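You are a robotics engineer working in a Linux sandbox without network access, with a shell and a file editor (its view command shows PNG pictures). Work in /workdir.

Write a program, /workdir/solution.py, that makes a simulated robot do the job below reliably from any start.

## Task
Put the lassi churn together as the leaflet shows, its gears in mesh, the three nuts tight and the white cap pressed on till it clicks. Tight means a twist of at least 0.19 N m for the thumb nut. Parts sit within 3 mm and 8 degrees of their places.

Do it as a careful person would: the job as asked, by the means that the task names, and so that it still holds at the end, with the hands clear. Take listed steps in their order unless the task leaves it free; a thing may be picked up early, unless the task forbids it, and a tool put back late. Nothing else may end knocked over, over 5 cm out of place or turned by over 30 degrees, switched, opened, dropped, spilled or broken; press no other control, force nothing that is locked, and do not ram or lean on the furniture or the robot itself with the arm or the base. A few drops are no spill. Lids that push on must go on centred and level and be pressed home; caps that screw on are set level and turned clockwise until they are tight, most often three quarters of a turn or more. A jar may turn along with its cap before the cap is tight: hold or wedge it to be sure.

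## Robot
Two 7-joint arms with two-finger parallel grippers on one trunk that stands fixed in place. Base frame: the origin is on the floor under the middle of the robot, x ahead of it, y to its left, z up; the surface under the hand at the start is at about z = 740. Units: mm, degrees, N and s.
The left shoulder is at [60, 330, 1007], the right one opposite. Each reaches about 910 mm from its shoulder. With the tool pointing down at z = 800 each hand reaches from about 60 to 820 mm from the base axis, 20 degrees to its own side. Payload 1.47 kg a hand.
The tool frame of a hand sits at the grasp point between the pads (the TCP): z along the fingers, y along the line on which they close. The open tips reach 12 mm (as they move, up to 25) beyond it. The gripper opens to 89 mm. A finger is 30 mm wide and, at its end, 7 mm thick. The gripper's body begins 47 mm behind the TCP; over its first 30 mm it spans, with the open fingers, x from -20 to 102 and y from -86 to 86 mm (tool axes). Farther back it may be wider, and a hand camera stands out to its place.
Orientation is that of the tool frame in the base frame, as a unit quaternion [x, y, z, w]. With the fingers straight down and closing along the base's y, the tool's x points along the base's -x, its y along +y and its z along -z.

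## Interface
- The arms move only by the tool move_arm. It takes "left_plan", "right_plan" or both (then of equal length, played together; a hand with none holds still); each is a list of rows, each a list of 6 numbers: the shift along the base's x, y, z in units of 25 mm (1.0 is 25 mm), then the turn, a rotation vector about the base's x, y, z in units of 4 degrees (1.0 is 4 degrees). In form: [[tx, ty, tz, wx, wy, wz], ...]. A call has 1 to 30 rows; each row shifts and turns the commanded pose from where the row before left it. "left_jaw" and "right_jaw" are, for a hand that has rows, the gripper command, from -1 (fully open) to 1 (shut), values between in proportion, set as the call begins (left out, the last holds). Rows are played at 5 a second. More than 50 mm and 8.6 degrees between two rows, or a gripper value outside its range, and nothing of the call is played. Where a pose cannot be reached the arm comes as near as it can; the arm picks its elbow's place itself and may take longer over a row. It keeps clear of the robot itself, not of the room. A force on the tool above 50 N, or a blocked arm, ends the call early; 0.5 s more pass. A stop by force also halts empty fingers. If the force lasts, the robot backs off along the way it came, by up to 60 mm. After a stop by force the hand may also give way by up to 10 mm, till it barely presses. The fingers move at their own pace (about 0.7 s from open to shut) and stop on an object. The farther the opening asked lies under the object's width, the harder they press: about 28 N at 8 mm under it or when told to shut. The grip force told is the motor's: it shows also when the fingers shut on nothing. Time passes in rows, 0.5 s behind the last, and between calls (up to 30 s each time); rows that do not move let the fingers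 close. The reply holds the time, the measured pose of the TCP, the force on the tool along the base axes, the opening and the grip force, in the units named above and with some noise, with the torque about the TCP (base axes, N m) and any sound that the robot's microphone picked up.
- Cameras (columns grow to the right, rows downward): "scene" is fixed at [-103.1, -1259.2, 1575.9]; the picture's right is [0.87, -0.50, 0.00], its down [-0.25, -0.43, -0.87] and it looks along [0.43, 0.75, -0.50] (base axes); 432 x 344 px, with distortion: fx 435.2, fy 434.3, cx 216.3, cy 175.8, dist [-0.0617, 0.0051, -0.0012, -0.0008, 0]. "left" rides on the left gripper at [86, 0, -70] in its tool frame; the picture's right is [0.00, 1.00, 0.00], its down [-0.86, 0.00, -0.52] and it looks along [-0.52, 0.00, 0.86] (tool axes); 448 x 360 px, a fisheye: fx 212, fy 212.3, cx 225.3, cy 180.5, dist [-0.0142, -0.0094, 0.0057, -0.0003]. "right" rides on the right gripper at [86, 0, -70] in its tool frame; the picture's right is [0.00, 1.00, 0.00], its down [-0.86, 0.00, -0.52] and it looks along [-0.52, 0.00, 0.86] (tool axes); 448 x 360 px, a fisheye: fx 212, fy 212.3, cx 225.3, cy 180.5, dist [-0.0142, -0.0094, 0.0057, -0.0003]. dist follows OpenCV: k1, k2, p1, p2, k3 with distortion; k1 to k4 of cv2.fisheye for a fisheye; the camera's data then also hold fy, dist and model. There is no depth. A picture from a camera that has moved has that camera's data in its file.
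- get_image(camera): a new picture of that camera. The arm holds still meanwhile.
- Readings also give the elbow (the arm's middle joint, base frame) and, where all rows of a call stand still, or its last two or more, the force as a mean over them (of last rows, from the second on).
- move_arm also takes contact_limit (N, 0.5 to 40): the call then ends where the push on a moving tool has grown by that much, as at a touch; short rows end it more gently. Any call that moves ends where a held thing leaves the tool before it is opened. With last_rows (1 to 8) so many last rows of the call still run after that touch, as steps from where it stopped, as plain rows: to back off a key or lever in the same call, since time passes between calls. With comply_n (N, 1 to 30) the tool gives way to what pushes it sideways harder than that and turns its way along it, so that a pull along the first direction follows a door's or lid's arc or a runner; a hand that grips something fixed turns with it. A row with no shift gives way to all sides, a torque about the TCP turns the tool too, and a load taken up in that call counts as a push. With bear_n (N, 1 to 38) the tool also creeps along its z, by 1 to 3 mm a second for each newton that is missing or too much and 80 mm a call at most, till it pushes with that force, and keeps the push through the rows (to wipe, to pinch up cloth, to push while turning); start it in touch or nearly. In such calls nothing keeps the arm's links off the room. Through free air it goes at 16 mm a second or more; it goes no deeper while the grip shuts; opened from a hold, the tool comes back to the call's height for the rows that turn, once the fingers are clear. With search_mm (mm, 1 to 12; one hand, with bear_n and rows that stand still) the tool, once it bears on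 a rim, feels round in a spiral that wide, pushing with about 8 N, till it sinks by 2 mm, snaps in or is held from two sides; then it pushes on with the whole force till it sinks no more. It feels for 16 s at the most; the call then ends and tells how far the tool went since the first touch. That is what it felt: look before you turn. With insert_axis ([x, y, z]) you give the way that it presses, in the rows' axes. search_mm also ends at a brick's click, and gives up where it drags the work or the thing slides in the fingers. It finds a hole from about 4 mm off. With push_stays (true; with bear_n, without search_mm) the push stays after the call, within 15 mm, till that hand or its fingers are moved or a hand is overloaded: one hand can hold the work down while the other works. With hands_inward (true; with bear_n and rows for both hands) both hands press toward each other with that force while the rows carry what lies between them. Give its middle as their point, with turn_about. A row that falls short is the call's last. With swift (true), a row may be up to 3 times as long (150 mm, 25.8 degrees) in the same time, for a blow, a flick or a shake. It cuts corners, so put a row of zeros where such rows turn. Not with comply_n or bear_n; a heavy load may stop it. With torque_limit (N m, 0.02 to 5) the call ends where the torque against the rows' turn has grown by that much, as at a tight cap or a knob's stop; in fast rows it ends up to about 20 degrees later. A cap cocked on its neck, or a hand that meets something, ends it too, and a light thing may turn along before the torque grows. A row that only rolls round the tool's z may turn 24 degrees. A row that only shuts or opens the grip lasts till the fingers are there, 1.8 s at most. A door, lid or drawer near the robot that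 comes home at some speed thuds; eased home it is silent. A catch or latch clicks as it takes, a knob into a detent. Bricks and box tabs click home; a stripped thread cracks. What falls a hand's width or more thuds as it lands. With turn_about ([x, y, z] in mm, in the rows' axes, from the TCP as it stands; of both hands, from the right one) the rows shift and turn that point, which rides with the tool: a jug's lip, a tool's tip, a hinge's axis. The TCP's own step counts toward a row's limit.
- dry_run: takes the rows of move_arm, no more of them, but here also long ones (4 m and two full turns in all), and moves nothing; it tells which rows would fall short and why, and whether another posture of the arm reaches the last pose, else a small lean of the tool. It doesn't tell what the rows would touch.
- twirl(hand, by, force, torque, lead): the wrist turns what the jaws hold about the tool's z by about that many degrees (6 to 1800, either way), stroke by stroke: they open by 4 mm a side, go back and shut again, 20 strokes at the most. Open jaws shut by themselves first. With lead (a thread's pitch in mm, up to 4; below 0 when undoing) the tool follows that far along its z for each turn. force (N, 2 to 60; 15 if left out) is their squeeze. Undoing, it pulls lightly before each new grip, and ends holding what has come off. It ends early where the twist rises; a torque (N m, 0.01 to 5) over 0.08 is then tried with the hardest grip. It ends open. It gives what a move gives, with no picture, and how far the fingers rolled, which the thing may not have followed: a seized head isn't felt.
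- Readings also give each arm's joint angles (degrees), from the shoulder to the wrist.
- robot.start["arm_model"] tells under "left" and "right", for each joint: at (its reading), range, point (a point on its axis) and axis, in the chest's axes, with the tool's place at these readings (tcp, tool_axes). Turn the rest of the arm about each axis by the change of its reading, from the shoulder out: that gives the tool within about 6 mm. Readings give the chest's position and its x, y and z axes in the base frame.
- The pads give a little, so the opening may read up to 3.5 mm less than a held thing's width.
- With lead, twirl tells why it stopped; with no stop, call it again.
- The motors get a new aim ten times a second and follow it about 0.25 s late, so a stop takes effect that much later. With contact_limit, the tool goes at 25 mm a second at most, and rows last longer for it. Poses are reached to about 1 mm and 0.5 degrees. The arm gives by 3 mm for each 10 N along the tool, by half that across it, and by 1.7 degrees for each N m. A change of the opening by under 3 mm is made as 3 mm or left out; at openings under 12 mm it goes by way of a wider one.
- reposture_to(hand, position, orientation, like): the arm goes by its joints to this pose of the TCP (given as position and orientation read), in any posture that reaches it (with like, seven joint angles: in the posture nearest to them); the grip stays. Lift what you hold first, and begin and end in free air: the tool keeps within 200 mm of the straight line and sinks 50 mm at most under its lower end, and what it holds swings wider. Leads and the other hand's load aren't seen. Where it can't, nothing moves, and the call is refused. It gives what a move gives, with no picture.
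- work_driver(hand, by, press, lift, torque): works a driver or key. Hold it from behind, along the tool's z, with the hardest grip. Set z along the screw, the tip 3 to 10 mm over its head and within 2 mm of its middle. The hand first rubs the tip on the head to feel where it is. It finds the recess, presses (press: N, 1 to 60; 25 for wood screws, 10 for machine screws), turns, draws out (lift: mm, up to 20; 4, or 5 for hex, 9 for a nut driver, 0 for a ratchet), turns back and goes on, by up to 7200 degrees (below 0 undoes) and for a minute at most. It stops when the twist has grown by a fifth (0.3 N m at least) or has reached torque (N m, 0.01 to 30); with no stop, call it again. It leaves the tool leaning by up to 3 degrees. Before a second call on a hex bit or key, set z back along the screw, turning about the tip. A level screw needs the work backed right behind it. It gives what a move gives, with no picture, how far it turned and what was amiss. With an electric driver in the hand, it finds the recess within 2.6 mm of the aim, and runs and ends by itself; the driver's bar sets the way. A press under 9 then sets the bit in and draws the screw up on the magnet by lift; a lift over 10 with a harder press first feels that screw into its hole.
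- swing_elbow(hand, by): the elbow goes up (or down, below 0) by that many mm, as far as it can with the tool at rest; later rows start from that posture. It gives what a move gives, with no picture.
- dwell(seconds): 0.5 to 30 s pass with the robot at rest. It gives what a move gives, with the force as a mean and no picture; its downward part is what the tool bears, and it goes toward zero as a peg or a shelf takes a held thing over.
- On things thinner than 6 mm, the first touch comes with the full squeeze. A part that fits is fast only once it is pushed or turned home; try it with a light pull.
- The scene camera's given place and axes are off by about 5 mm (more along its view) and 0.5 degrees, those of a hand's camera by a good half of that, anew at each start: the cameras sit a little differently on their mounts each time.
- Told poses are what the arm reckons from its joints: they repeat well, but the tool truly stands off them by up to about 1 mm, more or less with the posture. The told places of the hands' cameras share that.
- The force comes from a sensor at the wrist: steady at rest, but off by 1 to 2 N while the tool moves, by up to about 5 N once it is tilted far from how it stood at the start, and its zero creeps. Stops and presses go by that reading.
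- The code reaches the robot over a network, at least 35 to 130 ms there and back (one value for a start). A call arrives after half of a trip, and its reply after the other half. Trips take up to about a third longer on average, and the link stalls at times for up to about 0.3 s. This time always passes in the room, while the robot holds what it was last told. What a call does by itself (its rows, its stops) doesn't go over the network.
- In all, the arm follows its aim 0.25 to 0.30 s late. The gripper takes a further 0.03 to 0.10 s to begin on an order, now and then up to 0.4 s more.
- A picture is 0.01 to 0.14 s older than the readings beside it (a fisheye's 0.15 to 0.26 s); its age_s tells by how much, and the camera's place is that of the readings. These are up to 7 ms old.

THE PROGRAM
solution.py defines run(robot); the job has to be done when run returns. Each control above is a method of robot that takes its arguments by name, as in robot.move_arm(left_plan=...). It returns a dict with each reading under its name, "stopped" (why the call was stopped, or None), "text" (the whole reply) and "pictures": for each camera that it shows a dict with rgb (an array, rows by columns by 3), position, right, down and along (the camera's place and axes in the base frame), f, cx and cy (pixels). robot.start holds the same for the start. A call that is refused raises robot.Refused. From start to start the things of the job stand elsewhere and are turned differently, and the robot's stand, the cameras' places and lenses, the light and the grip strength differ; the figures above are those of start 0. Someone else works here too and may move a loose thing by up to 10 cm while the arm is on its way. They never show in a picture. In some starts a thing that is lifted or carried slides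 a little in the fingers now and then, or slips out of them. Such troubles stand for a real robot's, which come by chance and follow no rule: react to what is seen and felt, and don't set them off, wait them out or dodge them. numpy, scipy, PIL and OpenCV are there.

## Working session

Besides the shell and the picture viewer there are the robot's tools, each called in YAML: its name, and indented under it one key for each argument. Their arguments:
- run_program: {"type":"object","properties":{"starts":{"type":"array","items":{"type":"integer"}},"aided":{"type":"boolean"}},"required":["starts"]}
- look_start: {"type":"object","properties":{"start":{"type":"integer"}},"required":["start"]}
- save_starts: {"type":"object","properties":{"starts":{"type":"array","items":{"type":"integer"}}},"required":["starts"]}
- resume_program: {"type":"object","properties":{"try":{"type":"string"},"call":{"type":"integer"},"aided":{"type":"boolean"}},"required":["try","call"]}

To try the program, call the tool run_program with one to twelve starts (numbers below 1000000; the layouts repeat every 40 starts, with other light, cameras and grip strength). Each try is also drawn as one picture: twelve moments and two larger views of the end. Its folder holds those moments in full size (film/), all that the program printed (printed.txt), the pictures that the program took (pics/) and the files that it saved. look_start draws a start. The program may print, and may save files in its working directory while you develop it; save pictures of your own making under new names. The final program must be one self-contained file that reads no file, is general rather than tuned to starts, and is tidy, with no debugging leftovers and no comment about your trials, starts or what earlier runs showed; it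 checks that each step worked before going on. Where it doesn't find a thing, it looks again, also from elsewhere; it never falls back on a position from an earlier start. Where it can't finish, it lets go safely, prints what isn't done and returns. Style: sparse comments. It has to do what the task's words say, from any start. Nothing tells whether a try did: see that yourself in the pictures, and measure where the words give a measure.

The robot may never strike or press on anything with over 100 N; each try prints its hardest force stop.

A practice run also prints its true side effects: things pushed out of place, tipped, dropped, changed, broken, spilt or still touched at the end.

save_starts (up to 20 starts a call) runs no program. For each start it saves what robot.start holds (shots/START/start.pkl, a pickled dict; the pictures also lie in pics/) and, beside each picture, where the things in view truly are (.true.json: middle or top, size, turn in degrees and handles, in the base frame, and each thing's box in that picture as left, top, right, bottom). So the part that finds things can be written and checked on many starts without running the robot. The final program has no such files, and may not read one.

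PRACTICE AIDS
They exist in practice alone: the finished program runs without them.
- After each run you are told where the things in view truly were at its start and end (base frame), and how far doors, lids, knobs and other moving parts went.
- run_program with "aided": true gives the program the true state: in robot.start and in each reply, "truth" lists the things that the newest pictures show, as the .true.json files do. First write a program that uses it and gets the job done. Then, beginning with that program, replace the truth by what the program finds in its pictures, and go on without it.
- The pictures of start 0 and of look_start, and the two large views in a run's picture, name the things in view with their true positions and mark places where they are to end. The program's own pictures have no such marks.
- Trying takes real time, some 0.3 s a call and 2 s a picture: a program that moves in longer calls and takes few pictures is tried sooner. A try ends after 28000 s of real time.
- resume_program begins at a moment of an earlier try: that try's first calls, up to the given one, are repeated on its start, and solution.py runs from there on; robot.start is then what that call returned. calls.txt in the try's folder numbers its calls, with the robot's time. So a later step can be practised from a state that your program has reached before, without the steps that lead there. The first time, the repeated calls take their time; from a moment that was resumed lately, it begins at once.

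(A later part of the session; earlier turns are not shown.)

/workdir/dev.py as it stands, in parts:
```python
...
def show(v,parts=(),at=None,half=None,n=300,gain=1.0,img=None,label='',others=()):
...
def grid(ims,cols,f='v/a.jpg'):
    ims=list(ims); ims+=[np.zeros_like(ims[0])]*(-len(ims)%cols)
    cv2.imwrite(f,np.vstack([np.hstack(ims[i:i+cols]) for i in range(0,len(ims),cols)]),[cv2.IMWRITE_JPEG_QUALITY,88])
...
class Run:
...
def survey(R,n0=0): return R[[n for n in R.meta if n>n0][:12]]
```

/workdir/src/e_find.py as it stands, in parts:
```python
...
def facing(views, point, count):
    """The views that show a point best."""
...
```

```bash
cd /workdir && cat src/g_arm.py src/h_grip.py
```

```text
# ---------------------------------------------------------------- the arms

WRIST = np.array([0, 0, -247.0])


class Mishap(Exception):
    """A step did not work out; it may be tried again."""


class Slip(Mishap):
    """The part has left the fingers."""


def pointing(heading, pitch=0.0):
    """Tool orientation with the fingers down and the camera looking along the heading; pitch lowers the camera."""
    return turn(z=heading) @ turn(y=180 - pitch)


def heading_of(tool):
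    return yaw_of(tool @ turn(y=180))


class Arm:
    def __init__(self, robot, side):
        self.robot, self.side = robot, side
        self.camera = Camera()
        model = robot.start['arm_model'][side]
        chest = shift(*robot.start['chest position'])
        chest[:3, :3] = Rotation.from_matrix(np.transpose(robot.start['chest axes'])).as_matrix()
        self.pivots, self.axes = apply(chest, model['point']), unit(np.array(model['axis']) @ chest[:3, :3].T)
        self.model_joints, self.limits = np.array(model['at']), np.array(model['range'])
        self.model_tool = chest @ shift(*model['tcp'])
        self.model_tool[:3, :3] = chest[:3, :3] @ Rotation.from_matrix(np.transpose(model['tool_axes'])).as_matrix()
        self.shoulder = self.pivots[1]
        self.read(robot.start)
        self.aim = self.pose
        self.held = None  # a part whose pose is given in the tool's frame
        self.grip = self.origin = None  # how and where it was taken
        self.clarity = 0.0  # how well it showed in the fingers then
        self.sight = View(robot.start['pictures'][side], self.camera, self.pose, self.opening)
        outside = np.sign(self.shoulder[1])
        self.rest = shift(330, 520 * outside, 1020) @ pointing(-90 * outside)

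    def read(self, reply):
        side = self.side
        self.pose = shift(*reply[side + '_position'])
        self.pose[:3, :3] = Rotation.from_quat(reply[side + '_orientation']).as_matrix()
        self.force, self.moment = np.array(reply[side + '_contact_force']), np.array(reply[side + '_moment'])
        self.opening, self.joints = reply[side + '_gripper_width'], np.array(reply[side + '_joint angles'])
        self.text, self.stopped = reply['text'], reply['stopped']
        return self.stopped

    def forward(self, joints):
        """Tool pose, and each joint's pivot and axis, at these joint angles."""
        chain, pivots, axes = np.eye(4), [], []
        for pivot, axis, angle in zip(self.pivots, self.axes, joints - self.model_joints):
            pivots.append(apply(chain, pivot))
            axes.append(chain[:3, :3] @ axis)
            link = turn(*axis * angle)
            link[:3, 3] = pivot - link[:3, :3] @ pivot
            chain = chain @ link
        return chain @ self.model_tool, np.array(pivots), np.array(axes)

    def may_reach(self, tools):
        return np.linalg.norm(apply_each(tools, WRIST[None])[..., 0, :] - self.shoulder, axis=-1) < 735

    def posture(self, tool, roll_room=12.0):
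        """Elbow-up joint angles for a tool pose; None if they are near a limit, a stretched arm or a flipped wrist."""
        if not self.may_reach(tool):
            return None
        outward = bearing(apply(tool, WRIST) - self.shoulder)
        sense = np.sign(self.axes[0, 2])
        joints = np.array([sense * outward, 25, 0, 100, 0, 55, sense * (180 - (heading_of(tool) - outward) % 360)])
        for _ in range(16):
            reached, pivots, axes = self.forward(joints)
            error = between(reached, tool) / [5, 5, 5, 1, 1, 1]
            if np.linalg.norm(error) < 0.1:
                joints[6] = wrap(joints[6])
                easy = 20 < joints[3] < 171 and 14 < joints[5] < 160 and abs(joints[4]) < 120
                return joints if easy and abs(joints[6]) < self.limits[6, 1] - roll_room else None
            slopes = np.r_[np.radians(np.cross(axes, reached[:3, 3] - pivots).T) / 5, axes.T]
            slopes[:, 2] = 0
            step = slopes.T @ np.linalg.solve(slopes @ slopes.T + 1e-4 * np.eye(6), error)
            joints = joints + step * min(1, 25 / abs(step).max())
        return None

    def reaches(self, *tools):
        return all(self.posture(tool) is not None for tool in tools)

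    def play(self, steps, opening=None, **options):
        """Runs rows given in mm and degrees; tells why they were stopped, if they were."""
        order = {self.side + '_plan': (np.array(steps, float) / [25, 25, 25, 4, 4, 4]).tolist()}
        if opening is not None:
            order[self.side + '_jaw'] = float(np.clip(1 - opening / 44.5, -1, 1))
        start = self.aim
        self.read(self.robot.move_arm(**order, **options))
        for step in steps:
            self.aim = nudged(self.aim, np.array(step, float))
        if 'bear_n' in options or self.stopped and 'contact_limit' not in options:
            self.aim = self.pose
        elif self.stopped:
            way = between(start, self.aim)
            self.aim = nudged(start, way * (between(start, self.pose) @ way) / (way @ way + 1e-9))
        return self.stopped

    def move(self, *goals, pace=30.0, spin=8.0, rest=0, **options):
        """Goes straight from pose to pose, `pace` mm and `spin` degrees a row at most."""
        steps = []
        for way in map(between, (self.aim, *goals), goals):
            count = int(np.ceil(max(np.linalg.norm(way[:3]) / pace, np.linalg.norm(way[3:]) / spin) - 1e-3))
            steps += [way / max(count, 1)] * count
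        steps += [np.zeros(6)] * max(rest, not steps)
        for first in range(0, len(steps), 30):
            if self.play(steps[first:first + 30], **options):
                break
        return self.stopped

    def rise(self, height, **options):
        return self.move(shift(z=height) @ self.aim, **options)

    def roll(self, angle, spin=23.5, **options):
        """Turns the hand about its own axis; with the fingers down, a positive angle is clockwise."""
        count = int(abs(angle) // spin) + 1
        return self.play([np.r_[0, 0, 0, self.aim[:3, 2] * angle / count]] * count, **options)

    def roll_room(self):
        """The least and the greatest angle by which the hand can roll."""
        sense = np.sign(self.axes[6] @ self.model_tool[:3, 2])
        return np.sort(sense * (self.limits[6] - self.joints[6])) + [18, -18]

    def swing(self, goal):
        """Goes to a pose by the joints, ending elbow up."""
        joints = self.posture(goal, roll_room=3)
        if joints is None:
            raise Mishap(f'the {self.side} arm cannot reach {goal[:3, 3].round()}')
        try:
            self.read(self.robot.reposture_to(hand=self.side, position=goal[:3, 3].tolist(), like=joints.tolist(),
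                                              orientation=Rotation.from_matrix(goal[:3, :3]).as_quat().tolist()))
        except self.robot.Refused:
            return self.move(goal)
        self.aim = self.pose if self.stopped else goal
        return self.stopped

    def set_fingers(self, opening):
        self.play(np.zeros((4, 6)), opening)

    def look(self):
        self.play(np.zeros((1, 6)))
        picture = self.robot.get_image(camera=self.side)['pictures'][self.side]
        return View(picture, self.camera, self.pose, self.opening, self.held)



# ---------------------------------------------------------------- planning grips and paths

QUARTERS, ANY_WAY = np.arange(0, 360, 90.0), np.arange(0, 360, 15.0)


class Hold:
    """An upright stretch of a part that the fingers can close on, and the headings and pitches at which they can."""

    def __init__(self, width, z0, z1, at=(0, 0), headings=ANY_WAY, worth=0.0, pitch=180, fitting_pitch=5):
        self.width, self.length, self.middle = width, z1 - z0, shift(*at[:2], (z0 + z1) / 2)
        self.headings, self.worth, self.pitch, self.fitting_pitch = headings, worth, pitch, fitting_pitch

    def poses(self, fitting):
        """Tool poses in the part's frame at which the pads cover enough of the stretch, and their merits."""
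        limit = self.fitting_pitch if fitting else self.pitch
        depths = np.arange(-2, self.length / 2 + 0.1, 0.5) if fitting else np.arange(-4, self.length / 2 + 6, 1.5)
        offsets = [0] if fitting or not limit else [0, -4, 4, -8, 8, -11, 11, -14, 14]
        pitch, depth, offset = (a.ravel() for a in np.meshgrid(np.arange(-limit, limit + 1, 5), depths, offsets))
        along = np.linspace(-0.5, 0.5, 41)[:, None] * self.length
        covered = (abs(along * np.sin(np.radians(pitch)) + offset) < 14.5) & (-along * np.cos(np.radians(pitch)) < depth)
        cover = covered.mean(axis=0) * self.length
        keep = cover > min(5.5 if fitting else 3.5, 0.65 * self.length)
        merits = np.minimum(cover, 8 + 0.3 * cover) + self.worth - (0.3 if fitting else 0.02) * abs(pitch) - 0.15 * abs(offset)
        poses = np.array([pointing(0, p) @ shift(o, 0, d - tip_reach(self.width))
                          for p, d, o in zip(pitch[keep], depth[keep], offset[keep])]).reshape(-1, 4, 4)
        return np.vstack([self.middle @ turn(z=heading) @ poses for heading in self.headings]), np.tile(merits[keep], len(self.headings))


HOLDS = {
    'pot': [Hold(4, 68, RIM, polar(way, 80), (way - 90, way + 90), fitting_pitch=30) for way in ANY_WAY if abs(wrap(way, 180)) > 25],
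    'shaft': [Hold(8, 78, 98, headings=QUARTERS, fitting_pitch=50)],
    'star': [Hold(39, 1, 13, headings=QUARTERS + 45, worth=5, pitch=0, fitting_pitch=0), Hold(58, 1, 13, headings=QUARTERS)]
    + [Hold(6.4, 1, 13, polar(way, 24), (way, way + 180), worth=-2, fitting_pitch=-1) for way in QUARTERS],
    'sleeve': [Hold(22, 0, 16)],
    'deck': [Hold(30.6, 0, 14, SPOUT, (120 + off, 300 + off), worth=-0.1 * abs(off), fitting_pitch=25) for off in range(-45, 46, 15)],
    'small gear': [Hold(19, 9, 14), Hold(34.6, 0, 9, headings=np.arange(0, 360, 36), worth=-1)],
    'middle gear': [Hold(19, 9, 14), Hold(40.4, 0, 9, headings=np.arange(15, 360, 30), worth=-1)],
    'large gear': [Hold(16, 12, 30)],
    'spacer': [Hold(16, 0, 16)],
    'cover': [Hold(27.5, 4, 16, headings=(180 + off,), worth=-0.03 * abs(off), fitting_pitch=20) for off in range(-180, 180, 15)],
    'nut': [Hold(24.5, 4, 14, fitting_pitch=0)],
    'crank': [Hold(21, 0, 12, headings=(0,), worth=2, fitting_pitch=10), Hold(21, 0, 12, headings=(180,), fitting_pitch=10),
              Hold(19, 16, 38, KNOB, worth=-3, fitting_pitch=-1)],
    'cap': [Hold(17.8, 0, 15, fitting_pitch=0)],
}
# The tilt from which a part that is let go falls upright.
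LEAN = {'star': 25, 'sleeve': 30, 'spacer': 24, 'cap': 24, 'nut': 18, 'small gear': 25, 'middle gear': 25, 'large gear': 15, 'crank': 8}


def skin(boxes, pitch):
    points = []
    for low, high in boxes:
        grid = np.array(list(itertools.product(*[np.linspace(a, b, 2 + int((b - a) / pitch)) for a, b in zip(low, high)])))
        points.append(grid[box_distance(grid, low, high) > -0.01])
    return np.vstack(points)


@functools.cache
def hand_points(opening, coarse=False):
    return skin(finger_boxes(opening), 400 if coarse else 6), skin(body_boxes(opening), 400 if coarse else 16)


class Room:
    """Tells how far the hand stays above the things on the bench."""

    def __init__(self, bench, without=()):
        self.chart, self.heights, self.grown = bench.fine_chart, bench.heights(bench.fine_chart, without), {}

    def gap(self, tools, points, margin):
        if margin not in self.grown:
            kernel = cv2.getStructuringElement(cv2.MORPH_ELLIPSE if margin < 10 else cv2.MORPH_RECT, (2 * margin + 1,) * 2)
            self.grown[margin] = cv2.dilate(self.heights, kernel)
        points = apply_each(tools, points)
        return (points[..., 2] - self.chart.at(self.grown[margin], points)).min(axis=-1)

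    def hand_gap(self, tools, opening, margin=2, held=None):
        fingers, body = hand_points(round(opening))
        if held:
            fingers = np.r_[fingers, apply(held.pose, held.shape.cloud)]
        return np.minimum(self.gap(tools, fingers, margin), self.gap(tools, body, max(margin, 8)) - 3)


class Grip:
    """A way to take a part: `hold` is the tool's pose in the part's frame."""

    def __init__(self, hold, width, opening):
        self.hold, self.width, self.opening = hold, width, opening


def way_in(tools):
    """The steepest direction between the pads, pointing up."""
    return unit(UP - tools[..., :3, 1] * tools[..., 2:3, 1])


def letting_go(part, holds, width):
    """For each hold the part's best pose, over level ground at height 0, in which to let go of it, and its merit."""
    limit = LEAN.get(part.kind, 0)
    leans = [(lean, -3 * (lean / (limit + 1)) ** 2) for lean in np.unique(np.linspace(-limit, limit, 9))]
    if tilt_of(part.pose) > 100:
        leans += [(lean, -9 - 0.05 * abs(lean)) for lean in (-90, -75, 75, 90)]
    fingers, body = hand_points(round(width), True)
    poses, merits = [], []
    for lean, worth in leans:
        pose = np.tile(np.eye(4), (len(holds), 1, 1))
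        pose[:, :3, :3] = Rotation.from_rotvec(lean * holds[:, :3, 1], degrees=True).as_matrix()
        rise = (pose @ holds)[:, 2]
        part_low = (pose[:, 2, :3] @ part.shape.hull.T).min(axis=1)
        hand_low = rise[:, 3] + np.minimum((rise[:, :3] @ fingers.T).min(axis=1) - 1.5, (rise[:, :3] @ body.T).min(axis=1) - 6)
        drop, steepness = np.maximum(part_low - hand_low, 0), -rise[:, 2]
        pose[:, 2, 3] = drop - part_low
        poses.append(pose)
        merits.append(worth - 0.8 * drop - 4 * (1 - steepness) - 100 * ((drop > 4) | (steepness < 0.45)))
    best = np.argmax(merits, axis=0), np.arange(len(holds))
    return np.array(poses)[best], np.array(merits)[best]


def grips(part, room, arm, fitting):
    """Yields the grips by which an arm can take a part where it lies, roughly the best first."""
    rows = []
    for hold in HOLDS[part.kind]:
        poses, merits = hold.poses(fitting)
        tools = part.pose @ poses
        keep = (tools[:, 2, 2] < -0.45) & arm.may_reach(tools)
        keep[keep] = apply_each(tools[keep], np.vstack(hand_points(round(hold.width), True)))[..., 2].min(axis=1) > TABLE + 1
        poses, merits = poses[keep], merits[keep] - 4 * (1 + tools[keep, 2, 2]) + 0.8 * tools[keep, :3, 0] @ arm.aim[:3, 0]
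        if len(poses) and not fitting:
            merits += letting_go(part, poses, hold.width)[1]
        rows += [(merit, hold.width, pose) for merit, pose in zip(merits, poses) if merit > -50]
    rows.sort(key=lambda row: -row[0])
    for first in range(0, len(rows), 700):
        batch, found = rows[first:first + 700], []
        for width in {row[1] for row in batch}:
            merits, _, poses = (np.array(column) for column in zip(*[row for row in batch if row[1] == width]))
            keep = ~part.shape.contains(apply_each(poses, hand_points(round(width + 5))[0] + UP)).any(axis=1)
            keep[keep] = room.hand_gap(part.pose @ poses[keep], width) > 1
            merits, poses, tools = merits[keep], poses[keep], part.pose @ poses[keep]
            before = tools.copy()
            before[:, :3, 3] += 20 * way_in(tools)
            gap = room.hand_gap(tools, width)
            wide, snug = (np.minimum(room.hand_gap(tools, width + spare, margin), room.hand_gap(before, width + spare, margin)) > 0.5
                          for spare, margin in ((16, 4), (8, 2)))
            merits = merits + 1.6 * np.minimum(gap, 2.5) + 3 * wide
            found += [(merits[k], Grip(poses[k], width, width + (16 if wide[k] else 8))) for k in np.flatnonzero(snug)]
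        for _, grip in sorted(found, key=lambda entry: -entry[0]):
            tool = part.pose @ grip.hold
            if arm.reaches(tool, shift(z=28) @ tool):
                yield grip


def plan_fitting(part, room, arm, seats, entry, slack):
    """A grip, and the seat that it serves; the hand may stay `slack` short of the seat and comes down from `entry` above."""
    tried = set()
    for grip in itertools.islice(grips(part, room, arm, True), 500):
        tools = np.array(seats) @ grip.hold
        fresh = [k for k, tool in enumerate(tools) if (tool.round(1) + 0.0).tobytes() not in tried]
        tried.update((tools[k].round(1) + 0.0).tobytes() for k in fresh)
        snug, roomy, full = (room.hand_gap(shift(z=short) @ tools[fresh], grip.width + 9, margin) > 0.5
                             for short, margin in ((slack, 2), (slack, 4), (0, 4)))
        merits = 2 * roomy + 2 * full + 0.5 * tools[fresh, :3, 0] @ (part.pose @ grip.hold)[:3, 0]
        for k in np.argsort(-merits):
            tool = tools[fresh[k]]
            if snug[k] and arm.posture(tool, 30) is not None and arm.reaches(shift(z=entry + 15) @ tool):
                return grip, seats[fresh[k]]
    return None


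def plan_setting_down(part, room, arm, grip, spots):
    """The pose in which to let go of a part, so that it comes to stand on one of these spots."""
    pose = letting_go(part, grip.hold[None], grip.width)[0][0]
    straight = heading_of(part.pose @ grip.hold) - heading_of(pose @ grip.hold)
    for spot in spots:
        for yaw in sorted(range(-180, 180, 20), key=abs):
            goal = shift(*spot) @ turn(z=straight + yaw) @ pose
            tool = goal @ grip.hold
            if room.hand_gap(tool, grip.width + 20, 8) > 0.5 and arm.reaches(tool, shift(z=40) @ tool):
                return goal
    return None


def raised(arm, tool, z):
    """A pose over this one at height z at least, drawn toward the shoulder as far as its reach demands."""
    rise = max(z - tool[2, 3], 0)
    for inward in np.arange(0, rise + 1, 6):
        pose = shift(*polar(bearing(arm.shoulder - tool[:3, 3]), inward) + rise * UP) @ tool
        joints = arm.posture(pose, roll_room=1)
        if joints is not None:
            return pose, joints
    return None


def plan_route(room, arm, goal, opening, floor):
    """Poses that lead over everything to above a goal, no lower than `floor`, along a straight line of the joints."""
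    for z in np.arange(max(floor, min(arm.aim[2, 3], goal[2, 3])), 1100, 15):
        ends = raised(arm, arm.aim, z), raised(arm, goal, z)
        if None in ends:
            continue
        (first, start), (last, end) = ends
        count = int(abs(end - start).max() / 7 + np.linalg.norm((last - first)[:3, 3]) / 60) + 2
        route = [first] + [arm.forward(joints)[0] for joints in np.linspace(start, end, count)[1:-1]] + [last]
        if room.hand_gap(np.array(route), opening, 16, arm.held).min() > 14:
            return route
    raise Mishap(f'the {arm.side} arm finds no way')
```

```bash
cd /workdir && cat dev.py | head -150; cat exp/trace.py exp/watch.py tr.sh
```

```text
# dev helpers: loads src/[a-z]_*.py into this namespace
import glob,pickle,json,sys,time
for _f in sorted(glob.glob('/workdir/src/[a-y]_*.py')): exec(compile(open(_f).read(),_f,'exec'))
np.set_printoptions(precision=2,suppress=True,linewidth=170)
NOM=shift(86,0,-70); _a=np.arcsin(0.5173); NOM[:3,:3]=np.array([[0,1,0],[-np.cos(_a),0,-np.sin(_a)],[-np.sin(_a),0,np.cos(_a)]]).T
def mkview(pic,cam,opening=89):
    v=View(pic,cam,None,opening); v.hand=v.told@inverse(NOM); v.raw=np.asarray(pic['rgb']); return v
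def loadlog(f,cams):
    out=[]
    for n,side,o in pickle.load(open(f,'rb')):
        v=mkview(o['pictures'][side],cams[side]); v.name=n; v.side=side; out.append(v)
    return out
class P:
    def __init__(s,shape,pose,colour=None): s.shape,s.pose,s.colour=shape,pose,colour
def show(v,parts=(),at=None,half=None,n=300,gain=1.0,img=None,label='',others=()):
    "crop round `at` with the model edges dotted in"
    if at is None: at=apply(parts[0].pose,parts[0].shape.middle)
    if half is None: half=parts[0].shape.radius*1.1+2
    at=np.array(at,float); c=v.project(at[None])[0]; h=half*212/np.linalg.norm(at-v.pose[:3,3]); s=n/(2*h)
    M=np.array([[-s,0,n/2+s*c[0]],[0,-s,n/2+s*c[1]]])
    src=getattr(v,'raw',v.rgb)[...,::-1] if img is None else img
    im=cv2.warpAffine(np.clip(src.astype('f')*gain,0,255).astype(np.uint8),M,(n,n),flags=cv2.INTER_CUBIC)
    for p in parts:
        o=Outline(p.shape,p.pose,v,None,others)
        if len(o.points):
            for q,sd in zip(v.project(apply(p.pose,o.points))@M[:,:2].T+M[:,2],o.sides):
                cv2.circle(im,tuple(int(x) for x in np.round(q*4)),4,(0,255,255) if sd else (255,0,255),-1,cv2.LINE_AA,2)
    if label: cv2.putText(im,str(label),(2,12),0,0.42,(0,0,0),3); cv2.putText(im,str(label),(2,12),0,0.42,(255,255,255),1)
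    return im
def grid(ims,cols,f='v/a.jpg'):
    ims=list(ims); ims+=[np.zeros_like(ims[0])]*(-len(ims)%cols)
    cv2.imwrite(f,np.vstack([np.hstack(ims[i:i+cols]) for i in range(0,len(ims),cols)]),[cv2.IMWRITE_JPEG_QUALITY,88])
def sift_ba(cam,V):
    from scipy.optimize import least_squares
    S=cv2.SIFT_create(contrastThreshold=0.02); F=[]
    for v in V:
        g=cv2.resize(cv2.cvtColor(v.raw,cv2.COLOR_RGB2GRAY),None,fx=2,fy=2,interpolation=cv2.INTER_CUBIC)
        m=np.zeros_like(g); m[:430]=1
        k,d=S.detectAndCompute(g,m); F.append(((np.array([x.pt for x in k])-0.75)/2,d))
    A=[]
    for i,j in itertools.combinations(range(len(V)),2):
        if np.linalg.norm(V[i].told[:3,3]-V[j].told[:3,3])<15: continue
        M=[a for a,b in cv2.BFMatcher().knnMatch(F[i][1],F[j][1],k=2) if a.distance<.75*b.distance]
        if len(M)>5: A.append((i,j,F[i][0][[m.queryIdx for m in M]],F[j][0][[m.trainIdx for m in M]]))
    def res(x):
        cam.mount=nudged(np.eye(4),x); r=[]
        for i,j,a,b in A:
            ra,rb=V[i].rays(a),V[j].rays(b); t=unit(V[i].pose[:3,3]-V[j].pose[:3,3])
            r.append(212*(unit(np.cross(t,ra))*rb).sum(1))
        return np.r_[np.concatenate(r),x/[3,3,3,.3,.3,.3]*.3]
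    x=np.zeros(6)
    for s in (4,1.5,.5): x=least_squares(res,x,loss='cauchy',f_scale=s).x
    r=res(x); print('sift',x,len(r),(abs(r)<1).sum())
def loadlog(f,cams):
    out=[]
    for n,side,o in pickle.load(open(f,'rb')):
        v=mkview(o['pictures'][side],cams[side],o.get('w',89)); v.name=n; v.side=side; v.o=o; out.append(v)
    return out
def cams32():
    c=dict(left=Camera(),right=Camera()); c['right'].mount=nudged(np.eye(4),np.array([3.8,-1,6.8,-.35,.35,.2])); c['left'].mount=nudged(np.eye(4),np.array([-.3,1,2.2,0,.3,0])); return c
def whole(v,n=400,gain=1.2,parts=(),label=''):
    at=v.pose[:3,3]+200*v.rays([225,150]); return show(v,parts,at,140,n,gain,label=label or getattr(v,'name',''))
def loadrun(d):
    c=dict(left=Camera(),right=Camera()); V=loadlog(d+'/log.pkl',c)
    for side in c:
        S=[v for v in V if v.side==side and v.name=='survey'][:6]; calibrate(S)
        if 'learn_colours' in globals(): learn_colours(S)
    return V
KIND=lambda n:{'gear deck':'deck','gear cover':'cover'}.get(n,n if n.endswith('gear') else n.split()[-1])
def tpose(t):
    "pose of a level thing from its truth entry"
    k=KIND(t['name']); R=turn(z=t['yaw']); sh=SHAPES[k]; m=sh.middle.copy()
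    if k=='deck': m[2]=10
    return shift(*t['centre'])@R@shift(*-m)
RUNS=[f'runs/017_start{s}' for s in (45,47,58,69,75,77)]
PAL=dict(table=(150,170,150),wood=(90,150,190),white=(255,255,255),cream=(190,230,240),steel=(130,100,100),black=(0,0,0),brown=(20,50,110),orange=(0,130,255),brass=(0,230,230),red=(0,0,230),green=(0,200,0),blue=(255,0,0),blend=(150,150,170))
class Run:
    "pictures and fits of a traced run"
    def __init__(s,d):
        import os
        s.d=d=d if d.startswith('runs') else glob.glob(f'runs/{d.split(":")[0].zfill(3)}_start{d.split(":")[1]}')[0]
        s.D=D=pickle.load(open(d+'/dbg.pkl','rb')); s.cams={}
        for side,(m,c) in D['cams'].items(): s.cams[side]=Camera(); s.cams[side].mount=m; s.cams[side].cast=c
        F=sorted((int(os.path.basename(f).split('_')[0]),f) for f in glob.glob(d+'/pics/*.png'))
        F=[f for n,f in F if n and 'scene' not in f]; s.meta={v[0]:(v,f) for v,f in zip(D['views'],F)}; s.cache={}; s.fits=D['fits']
    def __getitem__(s,n):
        if isinstance(n,(list,tuple)): return [s[k] for k in n]
        if n not in s.cache:
            (n,side,hand,w,held),f=s.meta[n]; pic=json.load(open(f[:-3]+'json')); pic=pic.get('camera_data',pic); pic['rgb']=cv2.imread(f)[...,::-1]
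            v=View(pic,s.cams[side],hand,w,held and Part(*held)); v.raw=pic['rgb']; v.n=v.name=n; v.side=side; s.cache[n]=v
        return s.cache[n]
    def bench(s,n):
        st=[x for x in s.D['states'] if x['n']<=n][-1]; b=Bench.__new__(Bench)
        b.chart=Chart((250,-720),(1100,760),2.0); b.fine_chart=Chart((250,-720),(1000,760),1.0)
        for k in('loose','built','boards'): setattr(b,k,[Part(*p) for p in st[k]])
        b.front,b.leaflet=st['front'],st['leaflet']; sh=b.chart.places.shape[:2]; b.clutter=np.unpackbits(st['clutter'])[:sh[0]*sh[1]].reshape(sh)>0; b.aims=st['aims']; b.dismissed=[]
        return b
    def showfits(s,n0,n1,n=260,gain=1.1):
        ims=[]
        for k,kind,pose,vs,held in s.fits:
            if n0<=k<=n1:
                for v in s[vs]:
                    if held: v=v.moved(np.eye(4),v.opening)
                    ims.append(show(v,[Part(kind,pose)],half=SHAPES[kind].radius*1.2+6,n=n,gain=gain,label=f'{k} {kind} v{v.n}'))
        return ims
def mosaic(V,z=750,B=None,extra=()):
    ch=Chart((250,-720),(1100,760),2.0); L,w=ch.lay(V,z,lambda v:[v.rgb[...,k] for k in(2,1,0)]); im=np.ascontiguousarray(np.clip(np.moveaxis(L,0,2)*1.2,0,255).astype(np.uint8))
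    if B:
        cv2.drawContours(im,cv2.findContours(np.uint8(B.on_table(ch.places)),cv2.RETR_LIST,cv2.CHAIN_APPROX_NONE)[0],-1,(0,0,255))
    for p in ([*B.loose,*B.built,*B.boards] if B else [])+list(extra):
        q=np.int32((apply(p.pose,p.shape.hull)[:,:2]-ch.low)[:,::-1]/2); cv2.polylines(im,[cv2.convexHull(q)],True,(0,255,255) if p.kind not in WHITE else (255,0,255))
    return im[::-1,::-1]
def survey(R,n0=0): return R[[n for n in R.meta if n>n0][:12]]


# ---- dev tracing (never in the final program)
import builtins,pickle,time,traceback
np.set_printoptions(precision=1,suppress=True,linewidth=200)
_S=dict(t=0,n=0,truth={},depth=0,views=[],t0=time.time(),job=None)
def _log(*a):
    with open('trace.txt','a') as f: builtins.print(f"{_S['n']:4d} {_S['t']:5.0f} "+' '*_S['depth'],*a,file=f)
def print(*a):
    _log('PRINT',*a)
    if str(a[0]).startswith(('The ','Stopped','WATCH')): builtins.print(*a)
def _p(p): return f"{p[:3,3]} y{yaw_of(p):.1f} t{tilt_of(p):.1f}"
def _h(p): return f"{p[:3,3]} h{heading_of(p):.0f} t{180-tilt_of(p):.0f}"
_KIND=lambda n:{'gear deck':'deck','gear cover':'cover'}.get(n,n if n.endswith('gear') else n.split()[-1])
def _err(kind,pose):
    m=SHAPES[kind].middle.copy()
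    if kind=='deck': m[2]=10
    m=apply(pose,m); c=[t for t in _S['truth'] if _KIND(t['name'])==kind]
    if not c: return ''
    t=min(c,key=lambda t:np.linalg.norm(m-t['centre']))
    return f" ERR{m-t['centre']} y{wrap(yaw_of(pose)-t['yaw'],min(PERIOD[kind],90) if kind in TEETH else PERIOD.get(kind,1e-3)):.1f} T{t['tilt']}"
class _Robot:
    def __init__(s,r): s.r=r; s.start=r.start; s.Refused=r.Refused
    def __getattr__(s,name):
        def call(**k):
            try: o=getattr(s.r,name)(**k)
            except s.Refused as e: _log('REFUSED',name,e); raise
            _S['o']=o if 'time_s' in o and name!='get_image' else _S.get('o'); _S['n']+=1; _S['t']=o.get('time_s',_S['t'])
            if name=='get_image' and 'truth' in o: _S['truth']=o['truth']
            x=' | '.join(l for l in o['text'].split('\n') if l.strip() and not l.startswith(('left_','right_','chest','time_s','left joints','right joints','stops so far')))
            x=x.replace('the force on the tool changed by as much as was asked','touch').replace("; the commanded pose now lies on the row's line, as far along as the tool got",'').replace('; the commanded pose is now the measured one','')
            if x and name!='get_image' and not x.endswith('hand): touch') or 'heard' in x: _log('  >',name,{a:b for a,b in k.items() if not a.endswith('plan') and name!='reposture_to'},x[:300])
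            return o
        return call
def _wrap(cls,name,before=None,after=None):
    g=globals() if cls is None else None; f=g[name] if g else getattr(cls,name)
    def w(*a,**k):
        if before and (x:=before(*a,**k)): _log(name,x)
        _S['depth']+=1
        try: r=f(*a,**k)
        finally: _S['depth']-=1
        if after: _log(name,'=>',after(r,*a,**k))
        return r
    if g: g[name]=w
    else: setattr(cls,name,w)
_look=Arm.look
def _look2(s):
    v=_look(s); v.n=_S['n']; _S['views'].append((v.n,s.side,v.hand,v.opening,v.held and (v.held.kind,v.held.pose))); return v
Arm.look=_look2
_ns=lambda vs:[getattr(v,'n',0) for v in vs]
_F=[]
def _fit(kind,pose,views): _F.append((_S['n'],kind,pose,_ns(views),bool(views) and np.allclose(views[0].hand,np.eye(4)))); return ''
def _save():
    j=_S['job']; pickle.dump(dict(views=_S['views'],fits=_F,cams={a.side:(a.camera.mount,a.camera.cast) for a in j.arms},states=_S.get('states')),open('dbg.pkl','wb'))
def _state(s,kind):
    b=s.bench; pk=lambda L:[(p.kind,p.pose,p.sure) for p in L]
    _S.setdefault('states',[]).append(dict(n=_S['n'],kind=kind,loose=pk(b.loose),built=pk(b.built),boards=pk(b.boards),front=b.front,leaflet=b.leaflet,clutter=np.packbits(b.clutter),aims=[a.aim for a in s.arms])); _save(); return f"{kind} real {time.time()-_S['t0']:.0f}"
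_wrap(Assembler,'see_through',lambda s,k:'======== '+_state(s,k))
_wrap(Assembler,'draw_pot',lambda s:s.strain(s.bench.pot.pose),lambda r,s:_p(s.bench.pot.pose))
_wrap(Worker,'survey',lambda s:'',lambda r,s:[(p.kind,p.middle[:2].round().tolist()) for p in s.bench.loose])
_wrap(Worker,'begin',lambda s:_S.update(job=s),lambda r,s:[(p.kind,p.middle[:2].round().tolist()) for p in s.bench.built+s.bench.loose])
_wrap(Worker,'locate',None,lambda r,s,k:_state(s,k))
_wrap(Worker,'take',lambda s,a,p,g:f"{a.side} {p.kind} {_h(p.pose@g.hold)} hold {_h(g.hold)} w{g.width} o{g.opening}",lambda r,s,a,p,g:f"w{a.opening} F{a.force} grip {_S['o'][a.side+'_grip_force']}")
_wrap(Worker,'set_down',lambda s,a,g:_p(g)+' tool '+_h(g@a.grip.hold))
_wrap(Worker,'lower',None,lambda r,s,a,*x,**k:f"{r:.1f} at {_h(a.pose)} F{a.force}")
_wrap(Assembler,'insert',lambda s,a,seat:f"{_p(seat)} mouth {s.mouth(a.held.kind)[:2]} off {(a.pose-a.aim)[:3,3]}",lambda r,*a:r)
_wrap(Assembler,'prove_tight',None,lambda r,s,a,w,t:f"{r} {t:.3f} {_h(a.pose)}")
_wrap(Assembler,'measure_held',lambda s,a,v:_S.update(hp=a.held.pose) or '',lambda r,s,a,v:f"d{between(_S['hp'],a.held.pose)}"+_err(a.held.kind,v[-1].hand@a.held.pose)+_fit(a.held.kind,v[-1].hand@a.held.pose,v[-1:]))
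_wrap(None,'find_plate',None,lambda r,k,c,v,*a:f"{k} {_p(r[0])} s{r[1]:.2f}")
_wrap(Assembler,'confirm',lambda s,a,p:'')
_roll=Arm.roll
def _roll2(a,angle,**k):
    r=_roll(a,angle,**k)
    if angle>0: _log(f"roll {angle:.0f} {_h(a.pose)} F{a.force} w{a.opening}")
    return r
Arm.roll=_roll2
_wrap(None,'recognise',None,lambda r,k,v,*a:f"{k} {_ns(v)} {_p(r[0])} s{r[1]:.2f}{_err(k,r[0])}{_fit(k,r[0],v)}")
def _rf(r,p,v,*a,**k):
    held=np.allclose(v[0].hand,np.eye(4)); w=_S['views'][-1][2]@r[0] if held else r[0]
    return f"{'HELD '*held}{p.kind} {_ns(v)} d{between(p.pose,r[0])} s{r[1]:.2f}"+(f" ov{max(overlap(p.kind,r[0],x) for x in v):.2f}" if p.kind in PATCH and not held else '')+_err(p.kind,w)+_fit(p.kind,r[0],v)
_wrap(None,'refit',None,_rf)
_untraced=run
def run(robot):
    try: _untraced(_Robot(robot))
    except Exception: _log(traceback.format_exc()); builtins.print(traceback.format_exc()[-600:])
    finally:
        _log('END real',round(time.time()-_S['t0'])); _save()


_plain_run=run
class _TooLong(BaseException): pass
def run(robot):
    import threading,ctypes
    me=threading.get_ident()
    dog=threading.Timer(globals().get('LIMIT',5400),lambda:ctypes.pythonapi.PyThreadState_SetAsyncExc(ctypes.c_ulong(me),ctypes.py_object(_TooLong))); dog.daemon=True; dog.start()
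    try: _plain_run(robot)
    except _TooLong: print('WATCHDOG')
    finally: dog.cancel()
#!/bin/bash
# tr.sh RUN : troubles per start
for d in runs/$(printf %03d $1)_start*; do echo "== ${d##*start} $(grep 'END real' $d/trace.txt | awk '{print $2"s sim",$5"s real"}')"; grep -E 'PRINT|REFUSED|Error|force on|blocked|thud' $d/trace.txt | sed -E 's/^ *([0-9]+) +[0-9]+ +(PRINT )?/\1 /' | awk '{n=$1;$1="";if($0==p){c++}else{if(p!="")print "  "f p (c>1?" x"c:"");p=$0;c=1;f=n}}END{print "  "f p (c>1?" x"c:"")}' | cut -c1-150 | sed 's/Not fitted.*//' ; done
```

```bash
cd /workdir && for s in 47 64; do echo == $s; grep -n "" runs/021_start$s/trace.txt | sed -n 1,45p | cut -d: -f2- | cut -c1-210; done
```

```text
== 47
  40    58   find_plate => deck [676.  422.8 761.5] y-50.7 t5.4 s0.65
  40    58   find_plate => cover [460.8 302.4 752.6] y16.4 t4.4 s0.52
  40    58  begin => [('pot', [612.0, 62.0]), ('shaft', [658.0, -121.0]), ('deck', [677.0, 424.0]), ('cover', [424.0, 290.0]), ('star', [688.0, -228.0]), ('star', [738.0, -342.0]), ('small gear', [388.0, -248.0
  40    58  see_through ======== shaft real 136
  40    58   draw_pot 721.5934471554
  47    95    refit => pot [44, 47] d[-0.7  0.7 -0.1 -0.   0.1 -0.1] s0.49 ERR[ 0.  -0.2  0.4] y-0.4 T0
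  47    95    take left pot [565.7  -3.2 832.6] h146 t0 hold [ 69.3 -40.   92.6] h-120 t0 w4 o20
  52   106     refit => pot [52] d[ 1.2  0.2  0.   0.  -0.2 -0.3] s0.39 ERR[ 1.  -0.   0.5] y-0.7 T0
  54   109     lower => -0.2 at [566.2  -2.9 832.2] h146 t0 F[ 0.  -0.4  0.9]
  55   110    take => w4.4 F[-2.  -2.2  1. ] grip 19.4
  65   123    refit => pot [62, 65] d[ 1.6 -0.4  0.1 -0.1 -0.2  0.6] s0.45 ERR[ 1.8 -1.3 -0.4] y0.2 T0
  65   123   draw_pot => [598.   20.7 740. ] y-93.8 t0.0
  76   144    refit => shaft [72, 76] d[ 0.2  0.3  0.6 -0.  -0.   3.3] s0.52 ERR[-0.4 -1.6 -0.6] y3.4 T0
  76   144    refit => shaft [72, 76] d[ -0.1   0.1   0.4  -0.    0.9 -10.5] s0.49 ERR[ 0.1 -2.  -0.8] y19.5 T0
  76   144    refit => shaft [72, 76] d[ 0.3  0.5  0.6  0.  -0.1 31.6] s0.52 ERR[-0.4 -1.5 -0.6] y1.6 T0
  76   144   locate => shaft real 204
  76   144   take right shaft [ 659.6 -121.6  854.1] h97 t0 hold [ -0.   -0.  102.8] h90 t0 w8 o24
  80   150    refit => shaft [80] d[-0.3  1.3 -0.   0.   0.  -0.7] s0.60 ERR[-0.7 -0.4 -0.7] y6.7 T0
  82   153    lower => -0.8 at [ 659.1 -120.3  853.3] h97 t0 F[-0.5 -0.6  0.1]
  83   155   take => w8.0 F[-0.4 -0.5  0. ] grip 20.7
  85   156   refit => HELD shaft [85] d[-0.5  0.  -0.  -0.   0.  -0.1] s0.60 ERR[-0.7 -1.  -0.7] y-1.1 T0
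  87   159     > move_arm {} stopped in row 4 (right hand): the held thing left the tool
  87   159   PRINT shaft: the shaft slipped out of the fingers
  94   168    refit => shaft [91, 94] d[ 0.   2.7 -0.  -0.7  0.6 -9.4] s0.19 ERR[ 14.8 -23.4  42.8] y-30.6 T94
  94   168    refit => shaft [91, 94] d[-1.9  1.  -0.   0.7 -0.5  2. ] s0.19 ERR[ 11.8 -26.3  42.8] y10.8 T94
  94   168    refit => shaft [91, 94] d[ 0.7  2.9  0.  -0.4 -0.1 -3.8] s0.20 ERR[ 14.9 -23.5  42.8] y35.0 T94
 133   225     find_plate => deck [675.2 422.7 761.9] y-50.7 t5.1 s0.62
 133   225     find_plate => cover [460.5 302.1 752.7] y16.8 t4.2 s0.53
 133   225    survey => [('star', [688.0, -228.0]), ('star', [738.0, -342.0]), ('small gear', [388.0, -248.0]), ('middle gear', [408.0, -330.0]), ('large gear', [582.0, -252.0]), ('spacer', [562.0, -114.0]), ('
 142   250    refit => shaft [138, 142] d[-2.8  0.3 -0.3 -0.3 -0.1 -4.1] s0.17 ERR[ 11.1 -26.2  42.6] y-25.2 T94
 142   250    refit => shaft [138, 142] d[-2.   3.4  0.1  0.8  0.3 -8.7] s0.17 ERR[ 12.1 -24.   42.9] y0.3 T94
 142   250    refit => shaft [138, 142] d[-3.   0.8 -0.1  0.3 -0.  14.6] s0.18 ERR[ 11.  -26.1  42.8] y-36.5 T94
 173   320     find_plate => deck [674.5 422.7 762.4] y-50.4 t4.8 s0.62
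 173   320     find_plate => cover [460.  303.4 754.5] y17.3 t3.7 s0.47
 173   320    survey => [('star', [688.0, -228.0]), ('star', [738.0, -342.0]), ('small gear', [388.0, -248.0]), ('middle gear', [408.0, -330.0]), ('large gear', [582.0, -252.0]), ('spacer', [562.0, -114.0]), ('
 181   341    refit => shaft [177, 181] d[-2.7  0.9 -0.1  0.8 -0.2 -4.6] s0.16 ERR[ 11.8 -26.4  42.7] y-25.8 T94
 181   341    refit => shaft [177, 181] d[-1.8  2.4 -0.1  0.1  0.6 -0.1] s0.18 ERR[ 13.5 -24.3  42.8] y8.7 T94
 181   341    refit => shaft [177, 181] d[-3.   0.7 -0.2  0.8 -0.3 17.9] s0.17 ERR[ 11.7 -26.6  42.7] y-33.3 T94
 229   410     find_plate => deck [675.9 422.8 761.7] y-50.7 t5.2 s0.63
 229   410     find_plate => cover [460.2 302.1 752.2] y16.7 t4.1 s0.52
 229   410    survey => [('star', [688.0, -228.0]), ('star', [738.0, -342.0]), ('small gear', [388.0, -248.0]), ('middle gear', [408.0, -330.0]), ('large gear', [582.0, -252.0]), ('spacer', [562.0, -114.0]), ('
 238   436    refit => shaft [234, 238] d[ 2.6  0.3 -0.2  0.1  0.4 10.7] s0.19 ERR[ 17.  -27.5  42.8] y-10.2 T94
 238   436    refit => shaft [234, 238] d[ 2.6  0.1 -0.1  0.3  0.5 -8.6] s0.18 ERR[ 17.1 -27.9  42.8] y0.5 T94
 238   436    refit => shaft [234, 238] d[  2.8  -1.    0.1  -0.2   0.9 -13.4] s0.19 ERR[ 17.6 -28.6  43. ] y25.6 T94
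 277   492     find_plate => deck [675.4 422.8 762. ] y-50.9 t4.9 s0.63
== 64
  40    55   find_plate => deck [602.2 238.1 761.2] y-91.9 t0.4 s0.64
  40    55   find_plate => cover [384.6 356.7 752.1] y157.5 t9.6 s0.43
  40    55  begin => [('pot', [617.0, -53.0]), ('shaft', [661.0, -219.0]), ('deck', [602.0, 238.0]), ('cover', [419.0, 344.0]), ('star', [728.0, -412.0]), ('star', [742.0, -308.0]), ('small gear', [546.0, -222.
  40    55  see_through ======== shaft real 129
  40    55   draw_pot 706.1226260578726
  47    92    refit => pot [44, 47] d[-0.6  0.2  0.6 -0.   0.2 -0.6] s0.47 ERR[-0.8 -0.2  1.1] y-0.2 T0
  47    92    take right pot [560.6   4.5 832.6] h-136 t0 hold [-56.6 -56.6  92.6] h-45 t0 w4 o20
  52   102     refit => pot [52] d[ 1.2  0.6 -0.1 -0.1  0.2  0.6] s0.45 ERR[0.3 0.4 0.3] y0.4 T0
  54   105     lower => -0.8 at [561.4   4.7 831.7] h-136 t0 F[-0.2 -0.1  0. ]
  55   107    take => w4.4 F[-0.4  0.2  0.3] grip 26.4
  65   118    refit => pot [62, 65] d[ 1.6 -0.4 -1.   0.1 -0.1  0.3] s0.50 ERR[ 0.3  0.3 -1.5] y0.1 T0
  65   118   draw_pot => [602.4 -39.6 740. ] y-90.9 t0.0
  74   128    refit => shaft [70, 74] d[-0.2  0.   0.9  0.5 -0.1  0. ] s0.64 ERR[ 0.9  0.9 -0.3] y-0.1 T0
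  74   128    refit => shaft [70, 74] d[ -0.2  -0.    0.9   0.4   0.1 -29.1] s0.64 ERR[ 1.   0.9 -0.2] y0.8 T0
  74   128    refit => shaft [70, 74] d[0.  0.3 0.9 0.3 0.4 8.4] s0.47 ERR[ 1.5  1.4 -0.2] y-21.8 T0
  74   128   locate => shaft real 186
  74   128   take right shaft [ 660.8 -219.5  854.5] h-90 t0 hold [  0.    0.  102.8] h-90 t0 w8 o24
  78   134    refit => shaft [78] d[ 0.4  0.1 -0.  -0.   0.1  2. ] s0.66 ERR[ 1.4  1.  -0.3] y2.0 T0
  80   137    lower => -0.3 at [ 661.5 -219.3  854.2] h-88 t0 F[-0.3 -0.3  0. ]
  81   138   take => w8.0 F[-1.4 -0.2  0.4] grip 27.7
  83   139   refit => HELD shaft [83] d[-0.5  0.7  0.   0.  -0.   0.4] s0.61 ERR[ 1.1  0.6 -0.3] y-1.4 T1
  85   143     > move_arm {} stopped in row 5 (right hand): the held thing left the tool
  85   143   PRINT shaft: the shaft slipped out of the fingers
  93   152    refit => shaft [89, 93] d[-0.8  2.3 -0.  -0.1  1.5  0.6] s0.21 ERR[ 42.7 -69.3  52.8] y-11.5 T94
  93   152    refit => shaft [89, 93] d[-0.2  2.2  0.  -1.3  0.2  3.8] s0.20 ERR[ 42.3 -68.3  52.9] y21.7 T94
  93   152    refit => shaft [89, 93] d[ 0.1  2.4 -0.  -0.2 -0.1 -0.9] s0.19 ERR[ 42.4 -69.1  52.9] y-43.1 T94
 133   212     find_plate => deck [602.5 237.1 760.9] y-92.4 t0.4 s0.57
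 133   212     find_plate => cover [384.9 356.  752.6] y157.3 t9.3 s0.43
 133   212    survey => [('star', [728.0, -412.0]), ('star', [742.0, -308.0]), ('small gear', [546.0, -222.0]), ('middle gear', [568.0, -344.0]), ('large gear', [606.0, -456.0]), ('spacer', [376.0, -312.0]), ('
 142   235    refit => shaft [138, 142] d[ -2.4   0.4  -0.1  -0.1  -0.1 -12. ] s0.19 ERR[ 39.5 -71.4  52.8] y-24.1 T94
 142   235    refit => shaft [138, 142] d[-2.5 -1.3 -0.  -1.2  0.5 10.6] s0.17 ERR[ 39.8 -72.1  52.9] y28.5 T94
 142   235    refit => shaft [138, 142] d[-1.9 -0.3 -0.1 -0.2 -0.1  5.5] s0.20 ERR[ 40.  -72.   52.7] y-36.6 T94
 173   304     find_plate => deck [603.5 237.4 761. ] y-91.9 t0.1 s0.63
 173   304     find_plate => cover [386.2 354.5 751.9] y157.5 t9.5 s0.42
 173   304    survey => [('star', [728.0, -412.0]), ('star', [742.0, -308.0]), ('small gear', [546.0, -222.0]), ('middle gear', [568.0, -344.0]), ('large gear', [606.0, -456.0]), ('spacer', [376.0, -312.0]), ('
 183   335    refit => shaft [179, 183] d[ -2.2   0.3  -0.1   0.6  -0.2 -18.2] s0.19 ERR[ 39.5 -72.   52.8] y-30.2 T94
 183   335    refit => shaft [179, 183] d[-1.9 -1.6 -0.2 -0.8  0.9 14.1] s0.18 ERR[ 40.7 -72.6  52.7] y32.0 T94
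 183   335    refit => shaft [179, 183] d[-1.8 -0.1 -0.2 -0.3 -0.4  3.4] s0.19 ERR[ 39.8 -71.8  52.7] y-38.7 T94
 230   400     find_plate => deck [602.4 238.  760.7] y-92.1 t0.4 s0.60
 230   400     find_plate => cover [384.2 356.8 752.6] y157.4 t8.9 s0.43
 230   400    survey => [('star', [728.0, -412.0]), ('star', [742.0, -308.0]), ('small gear', [546.0, -222.0]), ('middle gear', [568.0, -344.0]), ('large gear', [606.0, -456.0]), ('spacer', [376.0, -312.0]), ('
 239   424    refit => shaft [235, 239] d[-0.3 -2.1 -0.1 -0.7  0.   3.2] s0.20 ERR[ 41.9 -74.   52.8] y-8.8 T94
 239   424    refit => shaft [235, 239] d[-1.4 -1.  -0.2 -0.  -0.  -3.9] s0.20 ERR[ 40.8 -73.5  52.7] y14.1 T94
 239   424    refit => shaft [235, 239] d[ -3.5   0.1  -0.    0.4   0.9 -11.7] s0.21 ERR[ 39.4 -72.9  52.9] y36.3 T94
 278   479     find_plate => deck [602.5 237.1 760.9] y-92.0 t0.1 s0.58
```

```bash
cd /workdir && for s in 47 64; do echo == $s; sed -n 84,90p runs/021_start$s/calls.txt | cut -c1-900; ls runs/021_start$s; done
```

```text
== 47
84 155.8 s move_arm
85 155.9 s get_image
86 157.5 s move_arm
87 159.2 s move_arm
88 162.1 s move_arm
89 163.9 s move_arm
90 164.8 s move_arm
calls.txt
dbg.pkl
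film
film.png
pics
printed.txt
solution.py
trace.txt
== 64
84 140.9 s move_arm
85 142.9 s move_arm
86 145.8 s move_arm
87 147.6 s move_arm
88 148.4 s move_arm
89 148.5 s get_image
90 150.2 s move_arm
calls.txt
dbg.pkl
film
film.png
pics
printed.txt
solution.py
trace.txt
```

```bash
cd /workdir && grep -h -B3 "left the tool" runs/019*/trace.txt runs/02[01]*/trace.txt | grep -E "left the tool|take =>|HELD" | cut -c1-150 | head -70
```

```text
 132   216   take => w58.0 F[-0.1 -0.3  0. ]
 134   220      > move_arm {} stopped in row 4 (right hand): the held thing left the tool
 728  1171   take => w24.4 F[0.7 0.9 0.5]
 730  1176      > move_arm {} stopped in row 17 (right hand): the held thing left the tool
 798  1294   take => w24.8 F[0.5 1.3 1. ]
 799  1295     > move_arm {} stopped in row 4 (right hand): the held thing left the tool
 834  1350   take => w24.0 F[0.2 0.8 0.9]
 836  1353     > move_arm {} stopped in row 4 (right hand): the held thing left the tool
 891  1433   take => w24.8 F[0.2 0.9 0.8]
 893  1436     > move_arm {} heard: thud | stopped in row 5 (right hand): the held thing left the tool
1039  1686   take => w24.4 F[0.8 0.9 0.8]
1041  1689     > move_arm {} heard: thud | stopped in row 5 (right hand): the held thing left the tool
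 900  1512    > move_arm {} stopped in row 3 (right hand): the held thing left the tool
 211   299   take => w58.1 F[ 0.1 -0.4  0.2]
 215   308      > move_arm {} stopped in row 6 (right hand): the held thing left the tool
 265   366   refit => HELD star [262, 265] d[-0.1  0.4  0.1 -0.   0.  -0.5] s0.34 ERR[ 3.1 -1.7  3.2] y-0.0 T0
 266   369     > move_arm {} stopped in row 6 (right hand): the held thing left the tool
 509   731   take => w16.0 F[ 0.2 -0.4  0. ] grip 21.9
 511   731   refit => HELD spacer [511] d[ 0.1 -0.9  0.  -0.   0.   0. ] s0.33 ERR[0.3 0.7 0.1] y0.0 T0
 513   735     > move_arm {} heard: thud | stopped in row 7 (right hand): the held thing left the tool
  83   155   take => w8.0 F[-0.4 -0.5  0. ] grip 20.7
  85   156   refit => HELD shaft [85] d[-0.5  0.  -0.  -0.   0.  -0.1] s0.60 ERR[-0.7 -1.  -0.7] y-1.1 T0
  87   159     > move_arm {} stopped in row 4 (right hand): the held thing left the tool
 413   607   take => w15.5 F[-0.7  0.3  0. ] grip 28.1
 415   608   refit => HELD spacer [415] d[-0.1  1.4  0.   0.   0.   0. ] s0.30 ERR[ 1.  -1.2 -0. ] y0.0 T0
 417   612     > move_arm {} heard: thud | stopped in row 11 (right hand): the held thing left the tool
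 536   791   take => w24.8 F[-1.2  0.6 -0.6] grip 28.2
 538   792   refit => HELD nut [538] d[0.5 0.4 0.  0.  0.  0. ] s0.59 ERR[-0.2 -1.5 -0. ] y0.0 T0
 539   793     > move_arm {} stopped in row 4 (right hand): the held thing left the tool
 631   952   take => w24.8 F[-1.   0.5 -0.4] grip 28.0
 633   953   refit => HELD nut [633] d[ 0.3  1.6 -0.   0.  -0.   0. ] s0.52 ERR[  42.  -196.1   10. ] y-0.0 T0
 635   958     > move_arm {} heard: thud | stopped in row 12 (right hand): the held thing left the tool
 125   195   take => w21.2 F[-0.2 -0.6  0. ] grip 27.6
 127   196   refit => HELD sleeve [127] d[ 0.1  0.2  0.  -0.   0.  -0. ] s0.52 ERR[ 1.2 -0.6  0. ] y0.0 T0
 129   199     > move_arm {} stopped in row 1 (right hand): the held thing left the tool
 374   585   take => w34.5 F[ 0.3 -0.4  0.5] grip 28.0
 376   586   refit => HELD small gear [376] d[ 1.  -0.2  0.  -0.  -0.   1.5] s0.21 ERR[-0.5 -0.4 -6.5] y-36.1 T22
 381   596       > move_arm {'contact_limit': 3} stopped in row 1 (right hand): the held thing left the tool
 582   876   take => w24.9 F[-0.2  0.8  0.2] grip 21.8
 584   877   refit => HELD nut [584] d[-0.3  0.3  0.   0.   0.   0. ] s0.40 ERR[-1.  -2.3 -0. ] y0.0 T0
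 586   880     > move_arm {} stopped in row 4 (left hand): the held thing left the tool
 764  1190   take => w24.9 F[0.  0.8 0.2] grip 22.2
 766  1191   refit => HELD nut [766] d[-0.2 -0.8  0.   0.  -0.  -0. ] s0.63 ERR[-0.4  1.  -1.3] y0.0 T55
 768  1197      > move_arm {} heard: thud | stopped in row 18 (right hand): the held thing left the tool
  81   138   take => w8.0 F[-1.4 -0.2  0.4] grip 27.7
  83   139   refit => HELD shaft [83] d[-0.5  0.7  0.   0.  -0.   0.4] s0.61 ERR[ 1.1  0.6 -0.3] y-1.4 T1
  85   143     > move_arm {} stopped in row 5 (right hand): the held thing left the tool
```

```bash
cd /workdir && cat > /tmp/a.py <<'E'
from dev import *
ims=[]
for r,p,ns in (('21:47',(645,-96,757),[91,94,138,142]),('21:64',(618,-148,747),[89,93,138,142])):
    R=Run(r)
    for v in R[ns]: ims.append(show(v,(),p,90,300,1.15,label=f'{r} {v.n}'))
    V=[v for v in survey(R,95)]
    for v in facing(V,np.array(p,float),4): ims.append(show(v,(),p,90,300,1.15,label=f'{r} {v.n}'))
grid(ims,4)
E
PYTHONPATH=. python /tmp/a.py
```

```text
Traceback (most recent call last):
  File "/tmp/a.py", line 1, in <module>
    from dev import *
  File "/workdir/dev.py", line 3, in <module>
    for _f in sorted(glob.glob('/workdir/src/[a-y]_*.py')): exec(compile(open(_f).read(),_f,'exec'))
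                                                            ~~~~^^^^^^^^^^^^^^^^^^^^^^^^^^^^^^^^^^^^
  File "/workdir/src/a_geom.py", line 9, in <module>
    import cv2
ModuleNotFoundError: No module named 'cv2'
```

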